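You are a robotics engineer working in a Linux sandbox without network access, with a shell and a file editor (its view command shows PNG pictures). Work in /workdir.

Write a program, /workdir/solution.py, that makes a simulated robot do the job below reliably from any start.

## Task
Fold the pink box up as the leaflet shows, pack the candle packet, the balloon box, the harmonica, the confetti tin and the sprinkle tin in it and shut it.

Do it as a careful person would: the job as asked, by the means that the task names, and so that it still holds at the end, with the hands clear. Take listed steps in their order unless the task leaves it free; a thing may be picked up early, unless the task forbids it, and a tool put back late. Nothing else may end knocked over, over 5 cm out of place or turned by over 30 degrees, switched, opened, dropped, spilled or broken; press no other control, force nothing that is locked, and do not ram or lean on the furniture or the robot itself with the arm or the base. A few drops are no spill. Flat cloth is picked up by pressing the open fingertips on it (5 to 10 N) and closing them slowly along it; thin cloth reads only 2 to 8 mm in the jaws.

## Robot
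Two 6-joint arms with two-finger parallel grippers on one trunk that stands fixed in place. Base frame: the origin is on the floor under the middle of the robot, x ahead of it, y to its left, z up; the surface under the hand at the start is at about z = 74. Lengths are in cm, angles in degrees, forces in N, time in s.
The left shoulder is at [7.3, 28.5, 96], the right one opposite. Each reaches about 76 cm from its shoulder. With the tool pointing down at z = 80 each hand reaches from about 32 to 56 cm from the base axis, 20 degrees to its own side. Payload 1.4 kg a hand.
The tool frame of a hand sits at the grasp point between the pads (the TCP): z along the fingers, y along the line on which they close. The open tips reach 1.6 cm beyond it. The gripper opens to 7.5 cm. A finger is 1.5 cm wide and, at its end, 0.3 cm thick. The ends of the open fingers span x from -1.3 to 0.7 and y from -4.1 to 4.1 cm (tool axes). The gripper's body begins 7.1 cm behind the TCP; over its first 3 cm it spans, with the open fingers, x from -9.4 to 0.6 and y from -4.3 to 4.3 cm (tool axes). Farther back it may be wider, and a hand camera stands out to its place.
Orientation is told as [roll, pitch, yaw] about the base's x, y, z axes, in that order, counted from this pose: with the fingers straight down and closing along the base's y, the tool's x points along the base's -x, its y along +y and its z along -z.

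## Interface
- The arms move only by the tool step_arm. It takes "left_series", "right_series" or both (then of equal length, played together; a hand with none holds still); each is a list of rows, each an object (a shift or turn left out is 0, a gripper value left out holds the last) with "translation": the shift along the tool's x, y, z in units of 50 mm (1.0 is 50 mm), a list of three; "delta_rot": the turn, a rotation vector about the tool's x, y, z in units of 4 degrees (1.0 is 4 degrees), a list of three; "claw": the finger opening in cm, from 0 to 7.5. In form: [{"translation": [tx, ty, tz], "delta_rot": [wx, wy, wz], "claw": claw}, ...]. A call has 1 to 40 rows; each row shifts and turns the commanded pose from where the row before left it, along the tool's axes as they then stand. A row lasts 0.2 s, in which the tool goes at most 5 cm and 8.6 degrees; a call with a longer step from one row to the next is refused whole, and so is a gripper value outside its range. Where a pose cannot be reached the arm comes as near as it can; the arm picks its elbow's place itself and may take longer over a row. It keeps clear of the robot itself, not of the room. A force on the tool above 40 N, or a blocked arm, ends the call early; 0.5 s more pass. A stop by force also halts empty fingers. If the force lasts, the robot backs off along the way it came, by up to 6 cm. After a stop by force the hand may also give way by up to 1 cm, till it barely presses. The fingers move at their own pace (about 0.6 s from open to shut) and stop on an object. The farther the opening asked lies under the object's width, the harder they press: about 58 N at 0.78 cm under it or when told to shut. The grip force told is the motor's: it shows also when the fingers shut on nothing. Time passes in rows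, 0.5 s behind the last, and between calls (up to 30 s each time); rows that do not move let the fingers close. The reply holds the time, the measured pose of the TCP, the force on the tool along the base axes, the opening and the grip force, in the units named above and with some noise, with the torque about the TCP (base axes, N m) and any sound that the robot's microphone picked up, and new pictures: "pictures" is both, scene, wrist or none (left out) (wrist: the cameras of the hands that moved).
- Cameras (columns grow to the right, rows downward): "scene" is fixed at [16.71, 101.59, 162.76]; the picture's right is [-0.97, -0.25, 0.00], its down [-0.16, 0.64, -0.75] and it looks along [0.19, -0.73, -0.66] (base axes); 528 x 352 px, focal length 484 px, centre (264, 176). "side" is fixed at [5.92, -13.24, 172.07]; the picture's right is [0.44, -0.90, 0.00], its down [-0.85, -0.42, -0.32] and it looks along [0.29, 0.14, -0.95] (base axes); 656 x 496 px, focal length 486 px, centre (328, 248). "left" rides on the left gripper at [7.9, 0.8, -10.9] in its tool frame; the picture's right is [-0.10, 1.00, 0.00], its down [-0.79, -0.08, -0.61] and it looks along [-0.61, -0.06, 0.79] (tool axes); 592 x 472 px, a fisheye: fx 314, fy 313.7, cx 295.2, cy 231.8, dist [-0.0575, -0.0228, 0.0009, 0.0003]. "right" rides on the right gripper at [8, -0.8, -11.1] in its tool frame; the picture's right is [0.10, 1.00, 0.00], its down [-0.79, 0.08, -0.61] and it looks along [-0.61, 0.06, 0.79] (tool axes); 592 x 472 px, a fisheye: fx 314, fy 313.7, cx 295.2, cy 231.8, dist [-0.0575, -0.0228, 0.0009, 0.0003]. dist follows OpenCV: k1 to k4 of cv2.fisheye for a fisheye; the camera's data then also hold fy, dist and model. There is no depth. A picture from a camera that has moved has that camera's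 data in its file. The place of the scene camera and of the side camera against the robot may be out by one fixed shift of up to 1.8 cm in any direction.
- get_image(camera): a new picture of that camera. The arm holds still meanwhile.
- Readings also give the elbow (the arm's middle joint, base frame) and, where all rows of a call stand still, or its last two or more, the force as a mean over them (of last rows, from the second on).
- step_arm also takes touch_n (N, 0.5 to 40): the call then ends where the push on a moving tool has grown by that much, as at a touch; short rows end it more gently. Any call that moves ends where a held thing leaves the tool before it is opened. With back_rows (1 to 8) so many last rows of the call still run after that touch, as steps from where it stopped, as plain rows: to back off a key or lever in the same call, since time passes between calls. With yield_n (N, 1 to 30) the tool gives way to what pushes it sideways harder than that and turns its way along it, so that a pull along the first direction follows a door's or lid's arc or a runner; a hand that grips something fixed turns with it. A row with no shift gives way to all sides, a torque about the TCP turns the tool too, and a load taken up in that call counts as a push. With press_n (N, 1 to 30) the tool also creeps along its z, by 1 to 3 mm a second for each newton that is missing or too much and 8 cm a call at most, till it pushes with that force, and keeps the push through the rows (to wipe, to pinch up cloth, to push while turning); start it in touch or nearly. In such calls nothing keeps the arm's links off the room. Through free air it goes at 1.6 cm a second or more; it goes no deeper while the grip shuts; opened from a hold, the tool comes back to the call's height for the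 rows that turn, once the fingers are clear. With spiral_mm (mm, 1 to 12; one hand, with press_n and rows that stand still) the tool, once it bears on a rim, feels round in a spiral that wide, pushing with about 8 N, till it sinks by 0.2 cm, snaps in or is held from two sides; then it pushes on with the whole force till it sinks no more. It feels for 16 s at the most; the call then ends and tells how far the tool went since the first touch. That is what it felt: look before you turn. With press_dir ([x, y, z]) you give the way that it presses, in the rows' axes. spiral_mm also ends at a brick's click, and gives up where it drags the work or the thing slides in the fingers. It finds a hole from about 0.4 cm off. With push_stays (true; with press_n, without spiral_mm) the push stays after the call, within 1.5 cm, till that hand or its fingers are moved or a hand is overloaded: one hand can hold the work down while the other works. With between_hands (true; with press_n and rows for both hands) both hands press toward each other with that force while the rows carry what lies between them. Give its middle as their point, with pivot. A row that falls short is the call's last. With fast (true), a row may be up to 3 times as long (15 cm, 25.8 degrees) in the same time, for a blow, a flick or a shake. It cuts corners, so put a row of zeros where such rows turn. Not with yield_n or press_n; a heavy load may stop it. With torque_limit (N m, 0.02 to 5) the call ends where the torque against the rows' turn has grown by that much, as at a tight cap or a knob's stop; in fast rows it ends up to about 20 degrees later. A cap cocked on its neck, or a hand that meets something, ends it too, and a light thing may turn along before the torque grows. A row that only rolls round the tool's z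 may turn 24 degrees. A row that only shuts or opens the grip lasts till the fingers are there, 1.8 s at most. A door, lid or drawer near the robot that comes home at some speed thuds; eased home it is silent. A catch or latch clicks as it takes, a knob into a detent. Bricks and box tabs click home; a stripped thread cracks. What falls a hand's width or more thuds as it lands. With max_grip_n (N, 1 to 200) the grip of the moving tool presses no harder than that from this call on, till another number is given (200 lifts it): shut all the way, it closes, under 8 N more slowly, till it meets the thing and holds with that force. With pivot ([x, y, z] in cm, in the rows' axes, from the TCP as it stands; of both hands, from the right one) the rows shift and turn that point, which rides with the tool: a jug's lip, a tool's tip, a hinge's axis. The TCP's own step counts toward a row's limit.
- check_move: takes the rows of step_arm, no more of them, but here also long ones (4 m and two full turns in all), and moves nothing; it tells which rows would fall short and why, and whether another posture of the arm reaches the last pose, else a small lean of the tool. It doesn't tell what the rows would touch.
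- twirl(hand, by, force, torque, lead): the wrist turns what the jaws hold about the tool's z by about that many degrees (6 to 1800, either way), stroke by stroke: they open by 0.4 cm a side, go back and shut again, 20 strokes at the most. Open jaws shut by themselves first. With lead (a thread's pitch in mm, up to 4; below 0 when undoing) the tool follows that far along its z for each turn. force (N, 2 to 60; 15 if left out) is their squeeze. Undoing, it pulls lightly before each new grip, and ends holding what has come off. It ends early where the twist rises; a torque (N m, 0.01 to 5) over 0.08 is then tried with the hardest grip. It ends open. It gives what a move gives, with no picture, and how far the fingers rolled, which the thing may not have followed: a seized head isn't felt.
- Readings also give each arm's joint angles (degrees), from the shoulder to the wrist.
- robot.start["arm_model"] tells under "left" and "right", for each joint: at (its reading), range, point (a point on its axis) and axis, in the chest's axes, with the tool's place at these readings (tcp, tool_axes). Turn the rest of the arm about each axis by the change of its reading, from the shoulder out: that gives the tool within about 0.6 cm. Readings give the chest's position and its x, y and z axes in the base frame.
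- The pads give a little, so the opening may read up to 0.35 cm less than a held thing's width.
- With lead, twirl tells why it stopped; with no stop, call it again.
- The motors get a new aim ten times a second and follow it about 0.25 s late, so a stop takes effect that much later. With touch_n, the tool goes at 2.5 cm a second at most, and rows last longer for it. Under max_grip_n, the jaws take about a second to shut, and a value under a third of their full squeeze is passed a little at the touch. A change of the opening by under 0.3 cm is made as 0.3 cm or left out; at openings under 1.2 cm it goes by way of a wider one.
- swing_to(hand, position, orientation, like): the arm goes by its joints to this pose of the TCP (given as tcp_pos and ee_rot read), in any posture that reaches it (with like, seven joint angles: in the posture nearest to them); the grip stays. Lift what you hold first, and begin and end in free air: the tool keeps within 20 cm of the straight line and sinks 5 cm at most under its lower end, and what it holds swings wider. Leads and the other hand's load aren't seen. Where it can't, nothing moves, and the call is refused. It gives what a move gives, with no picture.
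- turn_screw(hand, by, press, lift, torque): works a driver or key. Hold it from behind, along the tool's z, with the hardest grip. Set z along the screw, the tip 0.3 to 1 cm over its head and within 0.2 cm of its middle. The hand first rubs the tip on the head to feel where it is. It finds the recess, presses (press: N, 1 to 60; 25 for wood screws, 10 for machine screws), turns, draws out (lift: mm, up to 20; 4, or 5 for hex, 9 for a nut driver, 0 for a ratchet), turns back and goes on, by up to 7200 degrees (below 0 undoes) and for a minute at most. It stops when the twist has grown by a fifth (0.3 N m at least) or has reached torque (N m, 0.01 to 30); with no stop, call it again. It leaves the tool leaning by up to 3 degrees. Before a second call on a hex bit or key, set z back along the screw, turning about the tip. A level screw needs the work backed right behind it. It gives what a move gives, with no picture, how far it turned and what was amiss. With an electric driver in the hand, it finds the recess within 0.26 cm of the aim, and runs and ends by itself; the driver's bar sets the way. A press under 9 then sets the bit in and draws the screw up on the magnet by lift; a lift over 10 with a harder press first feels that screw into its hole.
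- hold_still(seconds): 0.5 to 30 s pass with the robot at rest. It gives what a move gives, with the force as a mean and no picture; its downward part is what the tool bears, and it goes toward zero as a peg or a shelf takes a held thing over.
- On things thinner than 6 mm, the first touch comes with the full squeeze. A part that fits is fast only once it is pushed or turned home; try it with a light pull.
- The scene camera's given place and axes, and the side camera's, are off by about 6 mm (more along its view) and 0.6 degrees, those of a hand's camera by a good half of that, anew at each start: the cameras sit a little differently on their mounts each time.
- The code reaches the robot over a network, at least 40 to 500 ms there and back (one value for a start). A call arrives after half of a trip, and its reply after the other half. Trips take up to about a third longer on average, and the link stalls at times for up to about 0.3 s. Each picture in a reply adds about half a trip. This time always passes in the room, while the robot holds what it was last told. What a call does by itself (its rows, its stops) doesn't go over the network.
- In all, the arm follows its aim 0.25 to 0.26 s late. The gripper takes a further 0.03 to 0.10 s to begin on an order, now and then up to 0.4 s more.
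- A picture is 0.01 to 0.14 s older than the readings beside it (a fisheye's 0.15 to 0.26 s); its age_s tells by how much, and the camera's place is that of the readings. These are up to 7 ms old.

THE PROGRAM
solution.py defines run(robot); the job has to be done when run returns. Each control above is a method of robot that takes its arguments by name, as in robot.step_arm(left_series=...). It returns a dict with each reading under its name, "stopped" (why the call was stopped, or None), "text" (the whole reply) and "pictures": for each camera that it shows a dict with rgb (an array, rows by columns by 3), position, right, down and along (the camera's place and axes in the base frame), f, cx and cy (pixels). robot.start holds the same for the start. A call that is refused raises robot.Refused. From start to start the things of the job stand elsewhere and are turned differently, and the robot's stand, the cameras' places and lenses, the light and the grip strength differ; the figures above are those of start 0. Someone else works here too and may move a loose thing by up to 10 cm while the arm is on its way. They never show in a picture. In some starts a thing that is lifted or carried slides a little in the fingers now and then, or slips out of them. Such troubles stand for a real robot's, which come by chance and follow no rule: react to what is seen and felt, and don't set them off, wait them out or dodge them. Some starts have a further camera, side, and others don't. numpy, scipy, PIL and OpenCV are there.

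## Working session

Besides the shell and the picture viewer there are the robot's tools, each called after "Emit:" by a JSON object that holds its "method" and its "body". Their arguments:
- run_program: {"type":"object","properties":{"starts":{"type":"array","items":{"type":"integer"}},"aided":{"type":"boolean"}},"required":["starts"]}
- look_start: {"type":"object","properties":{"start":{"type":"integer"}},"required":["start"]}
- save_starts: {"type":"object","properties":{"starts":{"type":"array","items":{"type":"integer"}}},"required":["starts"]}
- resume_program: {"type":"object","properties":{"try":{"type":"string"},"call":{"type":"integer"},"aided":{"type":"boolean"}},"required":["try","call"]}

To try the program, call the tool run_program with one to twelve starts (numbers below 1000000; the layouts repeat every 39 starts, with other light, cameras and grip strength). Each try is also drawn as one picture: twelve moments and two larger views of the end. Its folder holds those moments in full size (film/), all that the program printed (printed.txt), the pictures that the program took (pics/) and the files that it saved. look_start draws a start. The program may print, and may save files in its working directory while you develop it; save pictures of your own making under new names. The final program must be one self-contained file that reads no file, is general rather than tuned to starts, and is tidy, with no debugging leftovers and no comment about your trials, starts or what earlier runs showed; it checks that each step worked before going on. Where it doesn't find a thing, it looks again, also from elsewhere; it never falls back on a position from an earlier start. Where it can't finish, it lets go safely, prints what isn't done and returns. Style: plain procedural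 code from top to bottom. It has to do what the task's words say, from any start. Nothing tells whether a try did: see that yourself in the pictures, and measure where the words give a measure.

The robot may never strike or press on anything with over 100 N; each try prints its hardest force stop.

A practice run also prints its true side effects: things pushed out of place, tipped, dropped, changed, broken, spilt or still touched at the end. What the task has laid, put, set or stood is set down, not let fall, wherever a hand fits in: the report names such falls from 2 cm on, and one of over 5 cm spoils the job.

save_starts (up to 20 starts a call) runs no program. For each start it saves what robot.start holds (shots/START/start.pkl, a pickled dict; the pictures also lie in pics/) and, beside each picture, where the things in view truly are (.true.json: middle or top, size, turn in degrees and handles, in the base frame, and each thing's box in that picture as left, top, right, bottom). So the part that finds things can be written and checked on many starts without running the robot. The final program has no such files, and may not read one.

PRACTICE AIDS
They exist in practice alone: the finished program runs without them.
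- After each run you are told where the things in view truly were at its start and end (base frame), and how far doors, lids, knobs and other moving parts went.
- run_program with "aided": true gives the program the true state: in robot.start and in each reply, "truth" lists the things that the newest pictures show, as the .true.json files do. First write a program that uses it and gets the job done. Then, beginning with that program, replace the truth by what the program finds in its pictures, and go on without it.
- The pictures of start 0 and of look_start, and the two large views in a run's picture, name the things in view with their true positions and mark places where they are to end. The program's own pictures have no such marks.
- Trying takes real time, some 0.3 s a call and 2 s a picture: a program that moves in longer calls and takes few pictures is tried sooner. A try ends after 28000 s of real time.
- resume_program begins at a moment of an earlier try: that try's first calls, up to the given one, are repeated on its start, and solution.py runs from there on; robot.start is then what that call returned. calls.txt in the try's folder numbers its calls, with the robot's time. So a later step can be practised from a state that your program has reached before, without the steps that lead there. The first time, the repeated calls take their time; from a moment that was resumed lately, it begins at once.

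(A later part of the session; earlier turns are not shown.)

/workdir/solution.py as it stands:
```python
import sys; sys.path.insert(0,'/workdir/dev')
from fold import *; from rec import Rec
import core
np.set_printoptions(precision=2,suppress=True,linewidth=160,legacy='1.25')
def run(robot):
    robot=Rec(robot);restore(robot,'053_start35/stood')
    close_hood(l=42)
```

```bash
cd /workdir
for r in 031 032 042; do echo == $r; tail -n +5 runs/${r}_start35/solution.py; cat runs/${r}_start35/printed.txt | cut -c1-700 | tail -n 12; done
```

```text
== 031
def run(robot):
    robot=Rec(robot);restore(robot,'030_start35/sides');follow()
    h='left';sync(h);S['ang'].update(sideL=56,sideR=54)
    carry('sideR',41,26,-7)
    save('sides')
    for n in('fearL','fearR','bearR','bearL'): sweep_ear(n,N=20)
    save('ear')
[fold sideR=107 w0.3 g27 b-0.9,0.7,0.1/1/0] [rest sideR=56 w5.1 g0 b-1.2,0.7,0.2/1/0] 
CK sides 113 272.6
[in fearL=0 sideL=55 w7.4 g0 b0.2,0.5,0.1/1/0] [48 fearL=4 sideL=56 w6.2 g7 b0.4,1.0,0.2/3/0] [65 fearL=10 sideL=64 w5.0 g0 b-1.1,3.1,0.2/16/0] [85 fearL=44 sideL=71 w3.5 g0 b-1.1,3.0,0.2/16/0] [100 fearL=72 sideL=68 w2.0 g0 b-1.1,3.0,0.2/16/0] [100 fearL=88 sideL=66 w0.8 g0 b-1.1,3.0,0.2/16/0] [out fearL=43 sideL=56 w6.0 g0 b-1.2,3.3,0.2/16/0] -1
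[in fearR=0 sideR=56 w7.5 g0 b0.3,0.4,0.1/1/0] [48 fearR=11 sideR=62 w6.0 g0 b0.3,0.4,0.1/1/0] [65 fearR=34 sideR=70 w5.0 g0 b0.3,0.4,0.1/1/0] [85 fearR=64 sideR=68 w3.5 g0 b0.3,0.4,0.1/1/0] [100 fearR=86 sideR=66 w2.0 g0 b0.4,0.4,0.1/1/0] [100 fearR=101 sideR=63 w0.8 g0 b0.4,0.4,0.1/1/0] [out fearR=51 sideR=56 w6.0 g0 b0.3,0.4,0.2/1/0] -1
[in bearR=0 sideR=56 w7.5 g0 b0.3,0.4,0.1/1/0] [48 bearR=11 sideR=64 w6.0 g0 b0.4,0.5,0.1/1/0] [65 bearR=34 sideR=73 w5.0 g0 b0.4,0.5,0.1/1/0] [85 bearR=69 sideR=68 w3.4 g0 b0.4,0.5,0.1/1/0] [100 bearR=90 sideR=65 w2.0 g0 b0.4,0.5,0.1/1/0] STOP stopped in row 3 (left hand): the held thing left the tool; the commanded p []
[100 bearR=93 sideR=59 w0.8 g0 b0.1,-0.1,0.2/-0/0] [out bearR=58 sideR=56 w6.0 g0 b0.1,-0.2,0.2/-0/0] 1
[in bearL=0 sideL=56 w7.5 g0 b0.3,0.4,0.1/1/0] [48 bearL=23 sideL=69 w6.0 g0 b0.2,0.5,0.1/1/0] [65 bearL=53 sideL=69 w4.9 g0 b0.2,0.5,0.1/1/0] [85 bearL=82 sideL=68 w3.5 g0 b0.2,0.5,0.1/-0/0] [100 bearL=110 sideL=58 w2.0 g0 b0.2,0.5,0.1/-0/0] [100 bearL=129 sideL=57 w0.9 g6 b0.2,0.5,0.1/-0/0] [out bearL=66 sideL=56 w6.0 g0 b0.2,0.5,0.2/-0/0] 1
CK ear 141 333.8
== 032
def run(robot):
    robot=Rec(robot);restore(robot,'031_start35/ear');follow()
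    h='left';sync(h)
    sweep_ear('fearL',N=20)
    save('ear')
    brake('front','sideL',(20,40,55,70))
    save('brake')
[in fearL=43 sideL=56 w7.5 g0 b0.3,0.4,0.1/1/0] [48 fearL=43 sideL=56 w6.0 g0 b0.2,0.3,0.1/1/0] [65 fearL=52 sideL=56 w4.9 g0 b0.2,0.3,0.1/2/0] [85 fearL=74 sideL=56 w3.5 g0 b0.2,0.3,0.1/2/0] [100 fearL=96 sideL=56 w2.0 g0 b0.2,0.2,0.1/2/0] [100 fearL=118 sideL=56 w1.0 g14 b0.2,0.2,0.1/2/0] [out fearL=60 sideL=56 w6.0 g0 b0.2,0.2,0.2/2/0] -1
CK ear 149 349.1
-1 [18, 19, 21, 22, 23]
[pinch sideL=88 front=0 w0.3 g17 b0.9,0.3,0.2/1/0] [20 sideL=88 front=10 top=2 inner=0 w0.3 g17 b0.9,0.1,1.7/2/12] [40 sideL=87 front=10 top=4 inner=3 w0.3 g17 b0.7,-0.9,2.7/3/18] [55 sideL=87 front=11 top=5 inner=3 w0.3 g18 b0.7,-2.1,3.0/4/20] [70 sideL=86 front=13 top=6 inner=4 w0.3 g18 b0.8,-3.2,3.3/4/22] [rest sideL=56 front=1 top=1 inner=1 w5.0 g0 b1.3,0.5,0.2/1/0] 
CK brake 156 368.8
== 042
def run(robot):
    robot=Rec(robot);restore(robot,'040_start35/creep');follow()
    carry('sideL',40,15,0);save('mid')
    for n in('wingL','flap','inner'):
        ratchet(n);lift_off('left',3);send(pictures='wrist');follow();save(n)
[-0.01 -0.73 -0.19][sq flap=0 w4.1 g14 b0.4,0.5,0.2/1/0] [top flap=25 w4.0 g9 b0.4,0.5,0.2/1/0] [open flap=7 w4.7 g0 b0.4,0.4,0.2/1/0] 
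[top flap=42 w5.1 g0 b0.4,0.1,0.2/-0/0] [open flap=16 w7.5 g0 b0.4,0.1,0.2/1/0] 
[top flap=58 w4.7 g0 b0.4,0.4,0.2/1/0] [open flap=26 w7.5 g0 b0.4,0.3,0.2/1/0] 
CK flap 189 560.0
[ 0.1  -0.73 -0.19][sq inner=-0 w4.4 g13 b0.4,0.3,0.2/1/0] [top inner=10 w4.3 g9 b0.4,0.3,0.2/1/0] [open inner=0 w5.4 g0 b0.3,0.5,0.2/1/0] 
[ 0.03 -0.79 -0.21][sq inner=0 w4.5 g8 b0.4,0.2,0.2/1/0] [top inner=10 w4.4 g12 b0.4,0.2,0.2/1/0] [open inner=0 w5.4 g0 b0.3,0.5,0.2/-0/0] 
[ 0.03 -0.7  -0.16][sq inner=0 w4.3 g14 b0.4,0.3,0.2/1/0] [top inner=10 w4.3 g11 b0.4,0.3,0.2/1/0] [open inner=0 w5.4 g0 b0.4,0.5,0.2/1/0] 
[ 0.19 -0.81 -0.17][sq inner=0 w4.5 g8 b0.4,0.3,0.2/1/0] [top inner=10 w4.3 g12 b0.4,0.3,0.2/1/0] [open inner=0 w5.4 g0 b0.3,0.5,0.2/1/0] 
[ 0.2  -0.71 -0.17][sq inner=0 w4.5 g12 b0.4,0.2,0.2/1/0] [top inner=10 w4.4 g7 b0.4,0.2,0.2/1/0] [open inner=0 w5.4 g0 b0.4,0.5,0.2/1/0] 
[-0.03 -0.63 -0.17][sq inner=0 w4.4 g13 b0.4,0.2,0.2/1/0] [top inner=10 w4.3 g10 b0.4,0.2,0.2/1/0] [open inner=0 w5.4 g0 b0.3,0.5,0.2/1/0] 
[-0.02 -0.68 -0.18][sq inner=0 w4.5 g14 b0.4,0.2,0.2/1/0] [top inner=10 w4.4 g10 b0.4,0.2,0.2/1/0] [open inner=0 w5.4 g0 b0.4,0.4,0.2/1/0] 
CK inner 240 640.0
```

```bash
cd /workdir; ls; wc -l dev/*.py tools/*.py solution.py
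```

```text
dev
pics
runs
shots
solution.py
start0
tmp
tools
  120 dev/box.py
  231 dev/core.py
  221 dev/fold.py
   36 dev/kin.py
   19 dev/rec.py
   20 dev/vis0.py
   28 tools/avg.py
   31 tools/coll.py
   27 tools/coll2.py
   16 tools/coll3.py
   23 tools/common.py
   36 tools/dry.py
    9 tools/forces.py
   21 tools/geo.py
   30 tools/kin_check.py
   11 tools/lag.py
   11 tools/maps.py
   13 tools/mont.py
   18 tools/reach_front.py
   18 tools/stiff.py
   14 tools/summ.py
    9 tools/t1.py
   12 tools/t2.py
   57 tools/t3.py
   11 tools/t4.py
   12 tools/t5.py
   20 tools/t6.py
   37 tools/t7.py
    7 solution.py
 1118 total
```

```bash
cd /workdir; cat dev/core.py
```

```text
import numpy as np,cv2,pickle
from box import *
HANDS=('left','right')
TABLE=74.
PLAY=np.array([.25,.75,.45,.38,.4,.4])
def friction(q): return np.array([.25,.42+.45*max(0,np.sin(np.radians(q[1]))),.45,.38,.4,.4])
BACKLASH=np.array([-.15,-.05,0,0,-.05,-.05])
TIPS=np.array([[.62,-3.9,1.55],[.62,3.9,1.55]])
S={}
robot=None
def begin(r):
    global robot
    robot=r;S['now']=r.start;S['shots']=[];S['ang']={}
    for h in HANDS:
        q=read_q(h);S[h]=dict(off=np.zeros(6),mount=MOUNT[h],cmd=T_of(h,q),aim=T_of(h,q),lead=np.zeros(6),claw=7.5,way=np.zeros(6),tips=[])
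def T_of(h,q): p,R=fk(h,q);return frame(R,p)
def q_of(h,T): return ik(h,T[:3,3],T[:3,:3])
def read_q(h):
    q=ik(h,*pose(S['now'],h));j=joints(S['now'],h)
    return q if q is not None and np.abs(q-j).max()<.5 else j
def true_q(h): return read_q(h)+S[h]['off']+BACKLASH*S[h]['way']
def where(h): return T_of(h,true_q(h))
def gap(A,B): return np.linalg.norm(A[:3,3]-B[:3,3]),np.degrees(Ro.from_matrix(A[:3,:3].T@B[:3,:3]).magnitude())
def blend(A,B,s,about=(0,0,1.5)):
    R=A[:3,:3]@Ro.from_rotvec(s*Ro.from_matrix(A[:3,:3].T@B[:3,:3]).as_rotvec()).as_matrix()
    return frame(R,(1-s)*put(A,about)+s*put(B,about)-R@about)
def spread(A,goals,step,spin=5.):
    out=[]
    for B in goals:
        d,a=gap(A,B);n=max(1,int(np.ceil(max(d/step,a/spin))))
        out+=[blend(A,B,(i+1)/n) for i in range(n)];A=B
    return out
def sync(h):
    a=S[h];q=read_q(h);T=T_of(h,q)
    S['now']=robot.swing_to(hand=h,position=T[:3,3].tolist(),orientation=eul(T[:3,:3]).tolist(),like=np.insert(q,2,0).tolist())
    a['cmd']=T;a['lead']=np.zeros(6);a['aim']=T_of(h,q+a['off'])
def row(A,B):
    D=inv(A)@B
    return {'translation':(D[:3,3]/5).tolist(),'delta_rot':(np.degrees(Ro.from_matrix(D[:3,:3]).as_rotvec())/4).tolist()}
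def play(paths,claws={},rest=1,**opts):
    """Plays one pose per row for each hand, leading each joint by its friction."""
    n=max(len(p) for p in paths.values())+rest;rows={}
    for h,path in paths.items():
        a=S[h];q0=q_of(h,a['aim']);rows[h]=[];cl=claws.get(h)
        for i in range(n):
            T=path[min(i,len(path)-1)] if path else a['aim'];q=q_of(h,T)
            if margin(q)<0: raise RuntimeError(f'{h} cannot reach {np.round(T[:3,3],1)} {q}')
            a['lead']=np.clip(a['lead']+6*(q-q0),-PLAY,PLAY);q0=q
            C=T_of(h,q-a['off']+a['lead']*(1-BACKLASH/PLAY));rows[h].append(row(a['cmd'],C));a['cmd']=C;a['aim']=T
            c=cl[i] if np.ndim(cl) and i<len(cl) else cl if cl is not None and not np.ndim(cl) and i==0 else None
            if c is not None: rows[h][-1]['claw']=a['claw']=float(np.clip(c,0,7.5))
        a['way']=a['lead']/PLAY
    for i in range(0,n,40):
        k={h+'_series':r[i:i+40] for h,r in rows.items()}
        S['now']=robot.step_arm(**k,**opts)
        short=[v for k,v in S['now'].items() if 'out of reach' in k]
        if S['now']['stopped'] or short: raise RuntimeError(f"STOP {S['now']['stopped']} {short}")
    return True
def move(h,*goals,step=3.,claw=None,rest=1,**opts):
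    path=spread(S[h]['aim'],goals,step)
    if step>1 and len(path)>1: path[-1:]=[blend(path[-2],path[-1],s) for s in (.6,.9,1)]
    return play({h:path},{h:claw},rest,**opts)
def picture(c): return robot.get_image(camera=c)['pictures'][c]
def eye(h): return where(h)@S[h]['mount']
def shoot(h):
    pic=picture(h);B=S['box'];C,_,found,e=fit(pic,inv(B)@eye(h),{})
    rms=np.sqrt(np.mean(e**2)) if len(e) else 9
    if S[h]['claw']>7.4: S[h]['tips'].append(tip_pixels(pic,h))
    S[h]['lens']={k:v for k,v in pic.items() if k not in('rgb','pink')}
    if len(e)>70 and rms<1.1:
        P=np.concatenate([f[1] for f in found]);q=np.concatenate([f[2] for f in found]);n=np.concatenate([f[3] for f in found])
        S['shots'].append(dict(h=h,q=read_q(h)+BACKLASH*S[h]['way'],P=P[::2],px=q[::2],n=n[::2]))
    return len(e),round(float(rms),2)
def calibrate():
    B0=S['box'];shots=S['shots'];N=len(shots)
    def parts(x): return {h:(x[12*i:12*i+6],MOUNT[h]@frame(turn(x[12*i+9:12*i+12]),x[12*i+6:12*i+9])) for i,h in enumerate(HANDS)},B0@frame(rz(x[26]),[x[24],x[25],0])
    def res(x):
        arms,B=parts(x);o=[x[:24]/np.tile([2,2,2,2,2,3,.3,.3,.3,.4,.4,.4],2),x[24:27]/10]
        for s in shots:
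            off,M=arms[s['h']];C=inv(B)@T_of(s['h'],s['q']+off)@M
            o.append(((proj(S[s['h']]['lens'],C,s['P'])-s['px'])*s['n']).sum(1)/6)
        for h in HANDS:
            if S[h]['tips']: o.append((proj(S[h]['lens'],arms[h][1],TIPS)-np.median(S[h]['tips'],0)).ravel()/.7)
        return np.concatenate(o)
    r=least_squares(res,np.zeros(27));arms,S['box']=parts(r.x)
    for h in HANDS:
        a=S[h];q=q_of(h,a['aim'])-a['off'];a['off'],a['mount']=arms[h];a['aim']=T_of(h,q+a['off'])
    return r
def tool(az,lean=0,tilt=0,spin=0): return rz(az)@ry(-lean)@rx(tilt)@rz(spin)@DOWN
def bearing(h,p): return np.degrees(np.arctan2(p[1]+30*SG[h],p[0]-6))
def at(R,p,point=(0,0,1.55)): return frame(R,np.asarray(p,float)-R@np.asarray(point,float))
def park(h): move(h,frame(tool(0),[30,-38*SG[h],96]),step=3.4)
def survey():
    for h in HANDS: sync(h)
    park('right')
    for h in HANDS:
        for (x,y,z,lean,tilt,spin) in [(2,3,14,0,0,0),(0,0,8,10,25,55),(3,8,9,30,-25,-55),(0,-5,7,0,-25,50),(2,2,8,35,20,-20),(-3,3,8,5,10,-65)]:
            p=put(S['box'],[x,y,z])
            while margin(q_of(h,T:=frame(tool(bearing(h,p),lean,tilt,spin),p)))<8 and lean<70: lean+=5
            move(h,T,step=3.4,rest=2);print(h,lean,shoot(h))
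        r=calibrate();park(h)
    print(np.round(r.x,2),np.round(S['box'][:3,3],2),np.degrees(np.arctan2(S['box'][1,0],S['box'][0,0])))
def save(name):
    S['now']={k:v for k,v in S['now'].items() if k!='pictures'}
    S['n']=robot.n;pickle.dump(S,open(name+'.ck','wb'));print('CK',name,robot.n,S['now'].get('time_s'))
def restore(r,path):
    global robot
    robot=r;S.update(pickle.load(open('/workdir/runs/'+path+'.ck','rb')))
    r.n=S.get('n',0)
    if 'left_tcp_pos' in r.start:
        assert abs(r.start['time_s']-S['now']['time_s'])<.3,(r.start['time_s'],S['now']['time_s']);S['now']=r.start
def truth(): return {t['name'].replace('pink box ',''):t for t in S['now'].get('truth',[])}
def angs():
    short=lambda n:''.join(w[0] for w in n.split()) if ' ' in n else n
    return ' '.join(f"{short(n)}={t['now']:.0f}" for n,t in sorted(truth().items()) if 'now' in t and abs(t['now'])>.5)
def bpose():
    b=truth().get('pink box');return (b['centre'],b['yaw'],b['tilt']) if b else None
def rep(tag,h,pt=(0,0,1.6)):
    I=inv(S['box']);n=S['now']
    print(tag,'aim',put(I@S[h]['aim'],pt),'is',put(I@where(h),pt),'F',I[:3,:3]@n.get(h+'_mean force',n[h+'_contact_force']),n[h+'_grip_width'],angs(),bpose())
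def bx(R,p,pt=(0,0,1.6)): return S['box']@at(R,p,pt)
def byaw(): return np.degrees(np.arctan2(S['box'][1,0],S['box'][0,0]))

def chainlinks(h,q):
    g=SG[h];A=rz(g*q[0]);p2=np.array([6.,-30.*g,96.])+A@[2,0,0];B=A@ry(q[1]);p3=p2+B@[0,0,26.4];C=B@ry(q[2]-90);p4=p3+C@[24.5,0,6.]
    D=C@ry(q[3]);F=D@rz(-g*(q[4]-90))@rx(g*q[5])
    return [frame(C,p3),frame(D,p4),frame(F@T0,p4+D@[7.4,0,0]+F@[16.63,0,-4.4])]
BALLS=[np.array([(x,0,5+x/24,4.) for x in np.linspace(2,24.5,7)]),np.array([(7.4,0,5,4.3),(3.5,0,3,3.8),(7.4,0,0,4.2)]),
 np.array([(-4.4,0,-13,3.5),(-4.4,0,-10,3.5),*[(x,y,-8.5,2.2) for x in(-7.5,-4.4,-1.3) for y in(-3,3)],(8,0,-11.5,2.5),(4,0,-12,1.5),(-2,0,-4.5,2.5),(-.7,0,-1.5,1.3)])]
RADII=np.concatenate([b[:,3] for b in BALLS])
def balls(h,q): return np.concatenate([put(T,b[:,:3]) for T,b in zip(chainlinks(h,q),BALLS)])
def clearance(A,B): return float((np.linalg.norm(A[:,None]-B[None],axis=2)-RADII[:,None]-RADII[None]).min())
def other(h): return HANDS[h=='left']
def best_hold(h,spots,poses):
    O=[balls(other(h),q_of(other(h),T)) for T in poses];best=[]
    for p in spots:
        w=put(S['box'],[*p,.3])
        for lean in(0,15,30):
            for tilt in(-30,-15,0,15,30):
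                for spin in(-80,-40,0,40,80):
                    T=at(tool(bearing(h,w),lean,tilt,spin),w);q=q_of(h,T)
                    if margin(q)<10: continue
                    b=balls(h,q)
                    if (b[:-2,2]-RADII[:-2]).min()<TABLE+3 or (b[7:,0]-RADII[7:]).min()<18: continue
                    best.append((min(4,min(clearance(b,o) for o in O))-.02*(abs(lean)+abs(tilt))-.003*abs(spin),p,(lean,tilt,spin),T))
    best.sort(key=lambda t:-t[0]);print('hold',best[0][:3]);return best[0][3]
def shift(T,d): return frame(T[:3,:3],T[:3,3]+d)
def hold(h,T,depth=2.):
    move(h,shift(T,[0,0,9]),shift(T,[0,0,1.5]),claw=0);move(h,shift(T,[0,0,-depth]),step=.7)
def above(h,T,dz):
    """T raised by dz, leaning outward as far as the reach needs."""
    az=bearing(h,T[:3,3]);tip=put(T,[0,0,1.6])+[0,0,dz]
    for lean in range(0,60,3):
        U=at(rz(az)@ry(-lean)@rz(-az)@T[:3,:3],tip,(0,0,1.6));q=q_of(h,U)
        if q is not None and q[2]>35 and margin(q)>3: return U
    return shift(T,[0,0,dz])
def glide(h,T):
    """Rows that go to T in joint space."""
    a,b=q_of(h,S[h]['aim']),q_of(h,T);fine=[T_of(h,a+(b-a)*s) for s in np.linspace(0,1,21)]
    n=int(max(max(d/3.4,t/5.) for d,t in map(gap,fine,fine[1:]))*20)+1
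    return [T_of(h,a+(b-a)*s/n) for s in [*range(1,n),n-.4,n-.1,n]]
def travel(h,T,claw=None,**k): return play({h:glide(h,T)},{h:claw},**k)
def hold(h,T,depth=2.):
    travel(h,above(h,T,9),claw=0);move(h,shift(T,[0,0,1.5]));move(h,shift(T,[0,0,-depth]),step=.7)

STIFF=np.radians([80,80,80,10,10,10.])
def sag(h,T,force,point=(0,0,1.5)):
    """Joint deflection that a force exerted at a point of the tool takes."""
    J=jac(h,q_of(h,T));return J.T@np.r_[force,np.cross(T[:3,:3]@point,force)]/100/STIFF
def go(h,T=None,push=(0,0,0),claw=None,step=3.,rows=1,point=(0,0,1.5),joint=False,more=0):
    """Queues rows that take a hand to T, where it exerts the force push (base axes)."""
    a=S[h];A=a['aim'];T=A if T is None else T;s0=a.get('sag',np.zeros(6));qa,qb=q_of(h,A),q_of(h,T)
    if margin(qb)<0: raise RuntimeError(f'{h} cannot reach {np.round(T[:3,3],1)} {qb}')
    s1=s0+more if push is None else sag(h,T,np.asarray(push,float),np.asarray(point,float))
    pose_at=(lambda s:T_of(h,qa+(qb-qa)*s)) if joint else (lambda s:blend(A,T,s))
    fine=[pose_at(s) for s in np.linspace(0,1,9)]
    n=max(rows,int(np.ceil(8*max(max(d/step,t/5.5) for d,t in map(gap,fine,fine[1:])))),int(np.ceil(np.abs(s1-s0).max()/2.5)))
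    steps=[i/n for i in range(1,n+1)] if step<2 or n<3 else [*[i/n for i in range(1,n)],1-.4/n,1-.1/n,1]
    c0=a['claw'];q0=qa+s0
    for s in steps:
        q=q_of(h,pose_at(s))
        if margin(q)<0: raise RuntimeError(f'{h} cannot pass {np.round(pose_at(s)[:3,3],1)} {q}')
        q=q+s0+(s1-s0)*s;a['lead']=np.clip(a['lead']+6*(q-q0),-PLAY,PLAY);q0=q
        C=T_of(h,q-a['off']+a['lead']/PLAY*(friction(q)-BACKLASH));d,t=gap(a['cmd'],C);k=int(max(d/4.9,t/8.4))+1;B=a['cmd']
        for i in range(k):
            X=blend(B,C,(i+1)/k,(0,0,0));a.setdefault('rows',[]).append(row(a['cmd'],X));a['cmd']=X
        if claw is not None: a['rows'][-1]['claw']=a['claw']=float(np.clip(claw if step>=2 else c0+(claw-c0)*s,0,7.5))
    a['aim'],a['sag'],a['way']=T,s1,a['lead']/PLAY
def wait(h,n=1): S[h].setdefault('rows',[]).extend({'translation':[0,0,0]} for _ in range(n))
def send(rest=1,**opts):
    rows={h:S[h].pop('rows') for h in HANDS if S[h].get('rows')};n=max(map(len,rows.values()))+rest
    for i in range(0,n,40):
        S['now']=robot.step_arm(**{h+'_series':(r+[{'translation':[0,0,0]}]*n)[i:min(n,i+40)] for h,r in rows.items()},**(opts if i+40>=n else {k:v for k,v in opts.items() if k!='pictures'}))
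        short=[v for k,v in S['now'].items() if 'out of reach' in k]
        if S['now']['stopped'] or short:
            print('STOP',str(S['now']['stopped'])[:75],str(short)[:150])
            for h in rows: S[h].update(cmd=T_of(h,read_q(h)),aim=where(h),sag=np.zeros(6),lead=np.zeros(6))
            if STRICT: raise RuntimeError('stopped')
            return False
    return True
STRICT=True
def bdir(v): return S['box'][:3,:3]@np.asarray(v,float)
def say(tag,h=None,pt=(0,0,1.6)):
    I=inv(S['box']);n=S['now'];b=bpose()
    print(tag,*([] if h is None else [put(I@where(h),pt),'F',(I[:3,:3]@n[h+'_contact_force']).round(0),n[h+'_grip_width'],n[h+'_grasp_force']]),angs(),*([] if not b else [put(I,b[0])[:2].round(1),round(b[1]-byaw())]))
def track():
    """Development: follows the box by the true state."""
    b=bpose()
    if b is None or (globals().get('DRY') and S.get('tracked')): return
    S['tracked']=globals().get('DRY')
    T=frame(rz(b[1]),[*b[0][:2],TABLE])
    if 'gauge' not in S: S['gauge']=S['box']@inv(T)
    S['box']=S['gauge']@T
def tang(n): return truth().get(n,{}).get('now',0)

def settle(h,tol=.15,tries=3):
    """Corrects each joint by its reading until the fingertips are where they were sent."""
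    a=S[h]
    for _ in range(tries):
        if np.linalg.norm(put(where(h),[0,0,1.5])-put(a['aim'],[0,0,1.5]))<tol: return
        q=read_q(h);e=q_of(h,a['aim'])-true_q(h);c=q_of(h,a['cmd']);big=np.abs(e)>np.array([.08,.12,.12,.25,.25,.3]);way=np.where(big,np.sign(e),a['way'])
        c=np.where(big,np.where((c-q)*e>0,c+e,q+e+way*friction(q)),c);C=T_of(h,c)
        a['rows']=[row(a['cmd'],C)];a.update(cmd=C,way=way,lead=way*PLAY);send()

def miss(h): return put(S[h]['aim'],[0,0,1.5])-put(where(h),[0,0,1.5])
def trim(h,tol=.2,tries=2,most=np.array([5,5,4,16,12,5])):
    """Leans on each joint by what it lacks, so that the hand gets to its aim against a steady load."""
    a=S[h]
    for _ in range(tries):
        if np.linalg.norm(miss(h))<tol: return
        s0=a.get('sag',np.zeros(6));go(h,push=None,more=np.clip(s0+.8*(q_of(h,a['aim'])-true_q(h)),-most,most)-s0,step=1);send()
```

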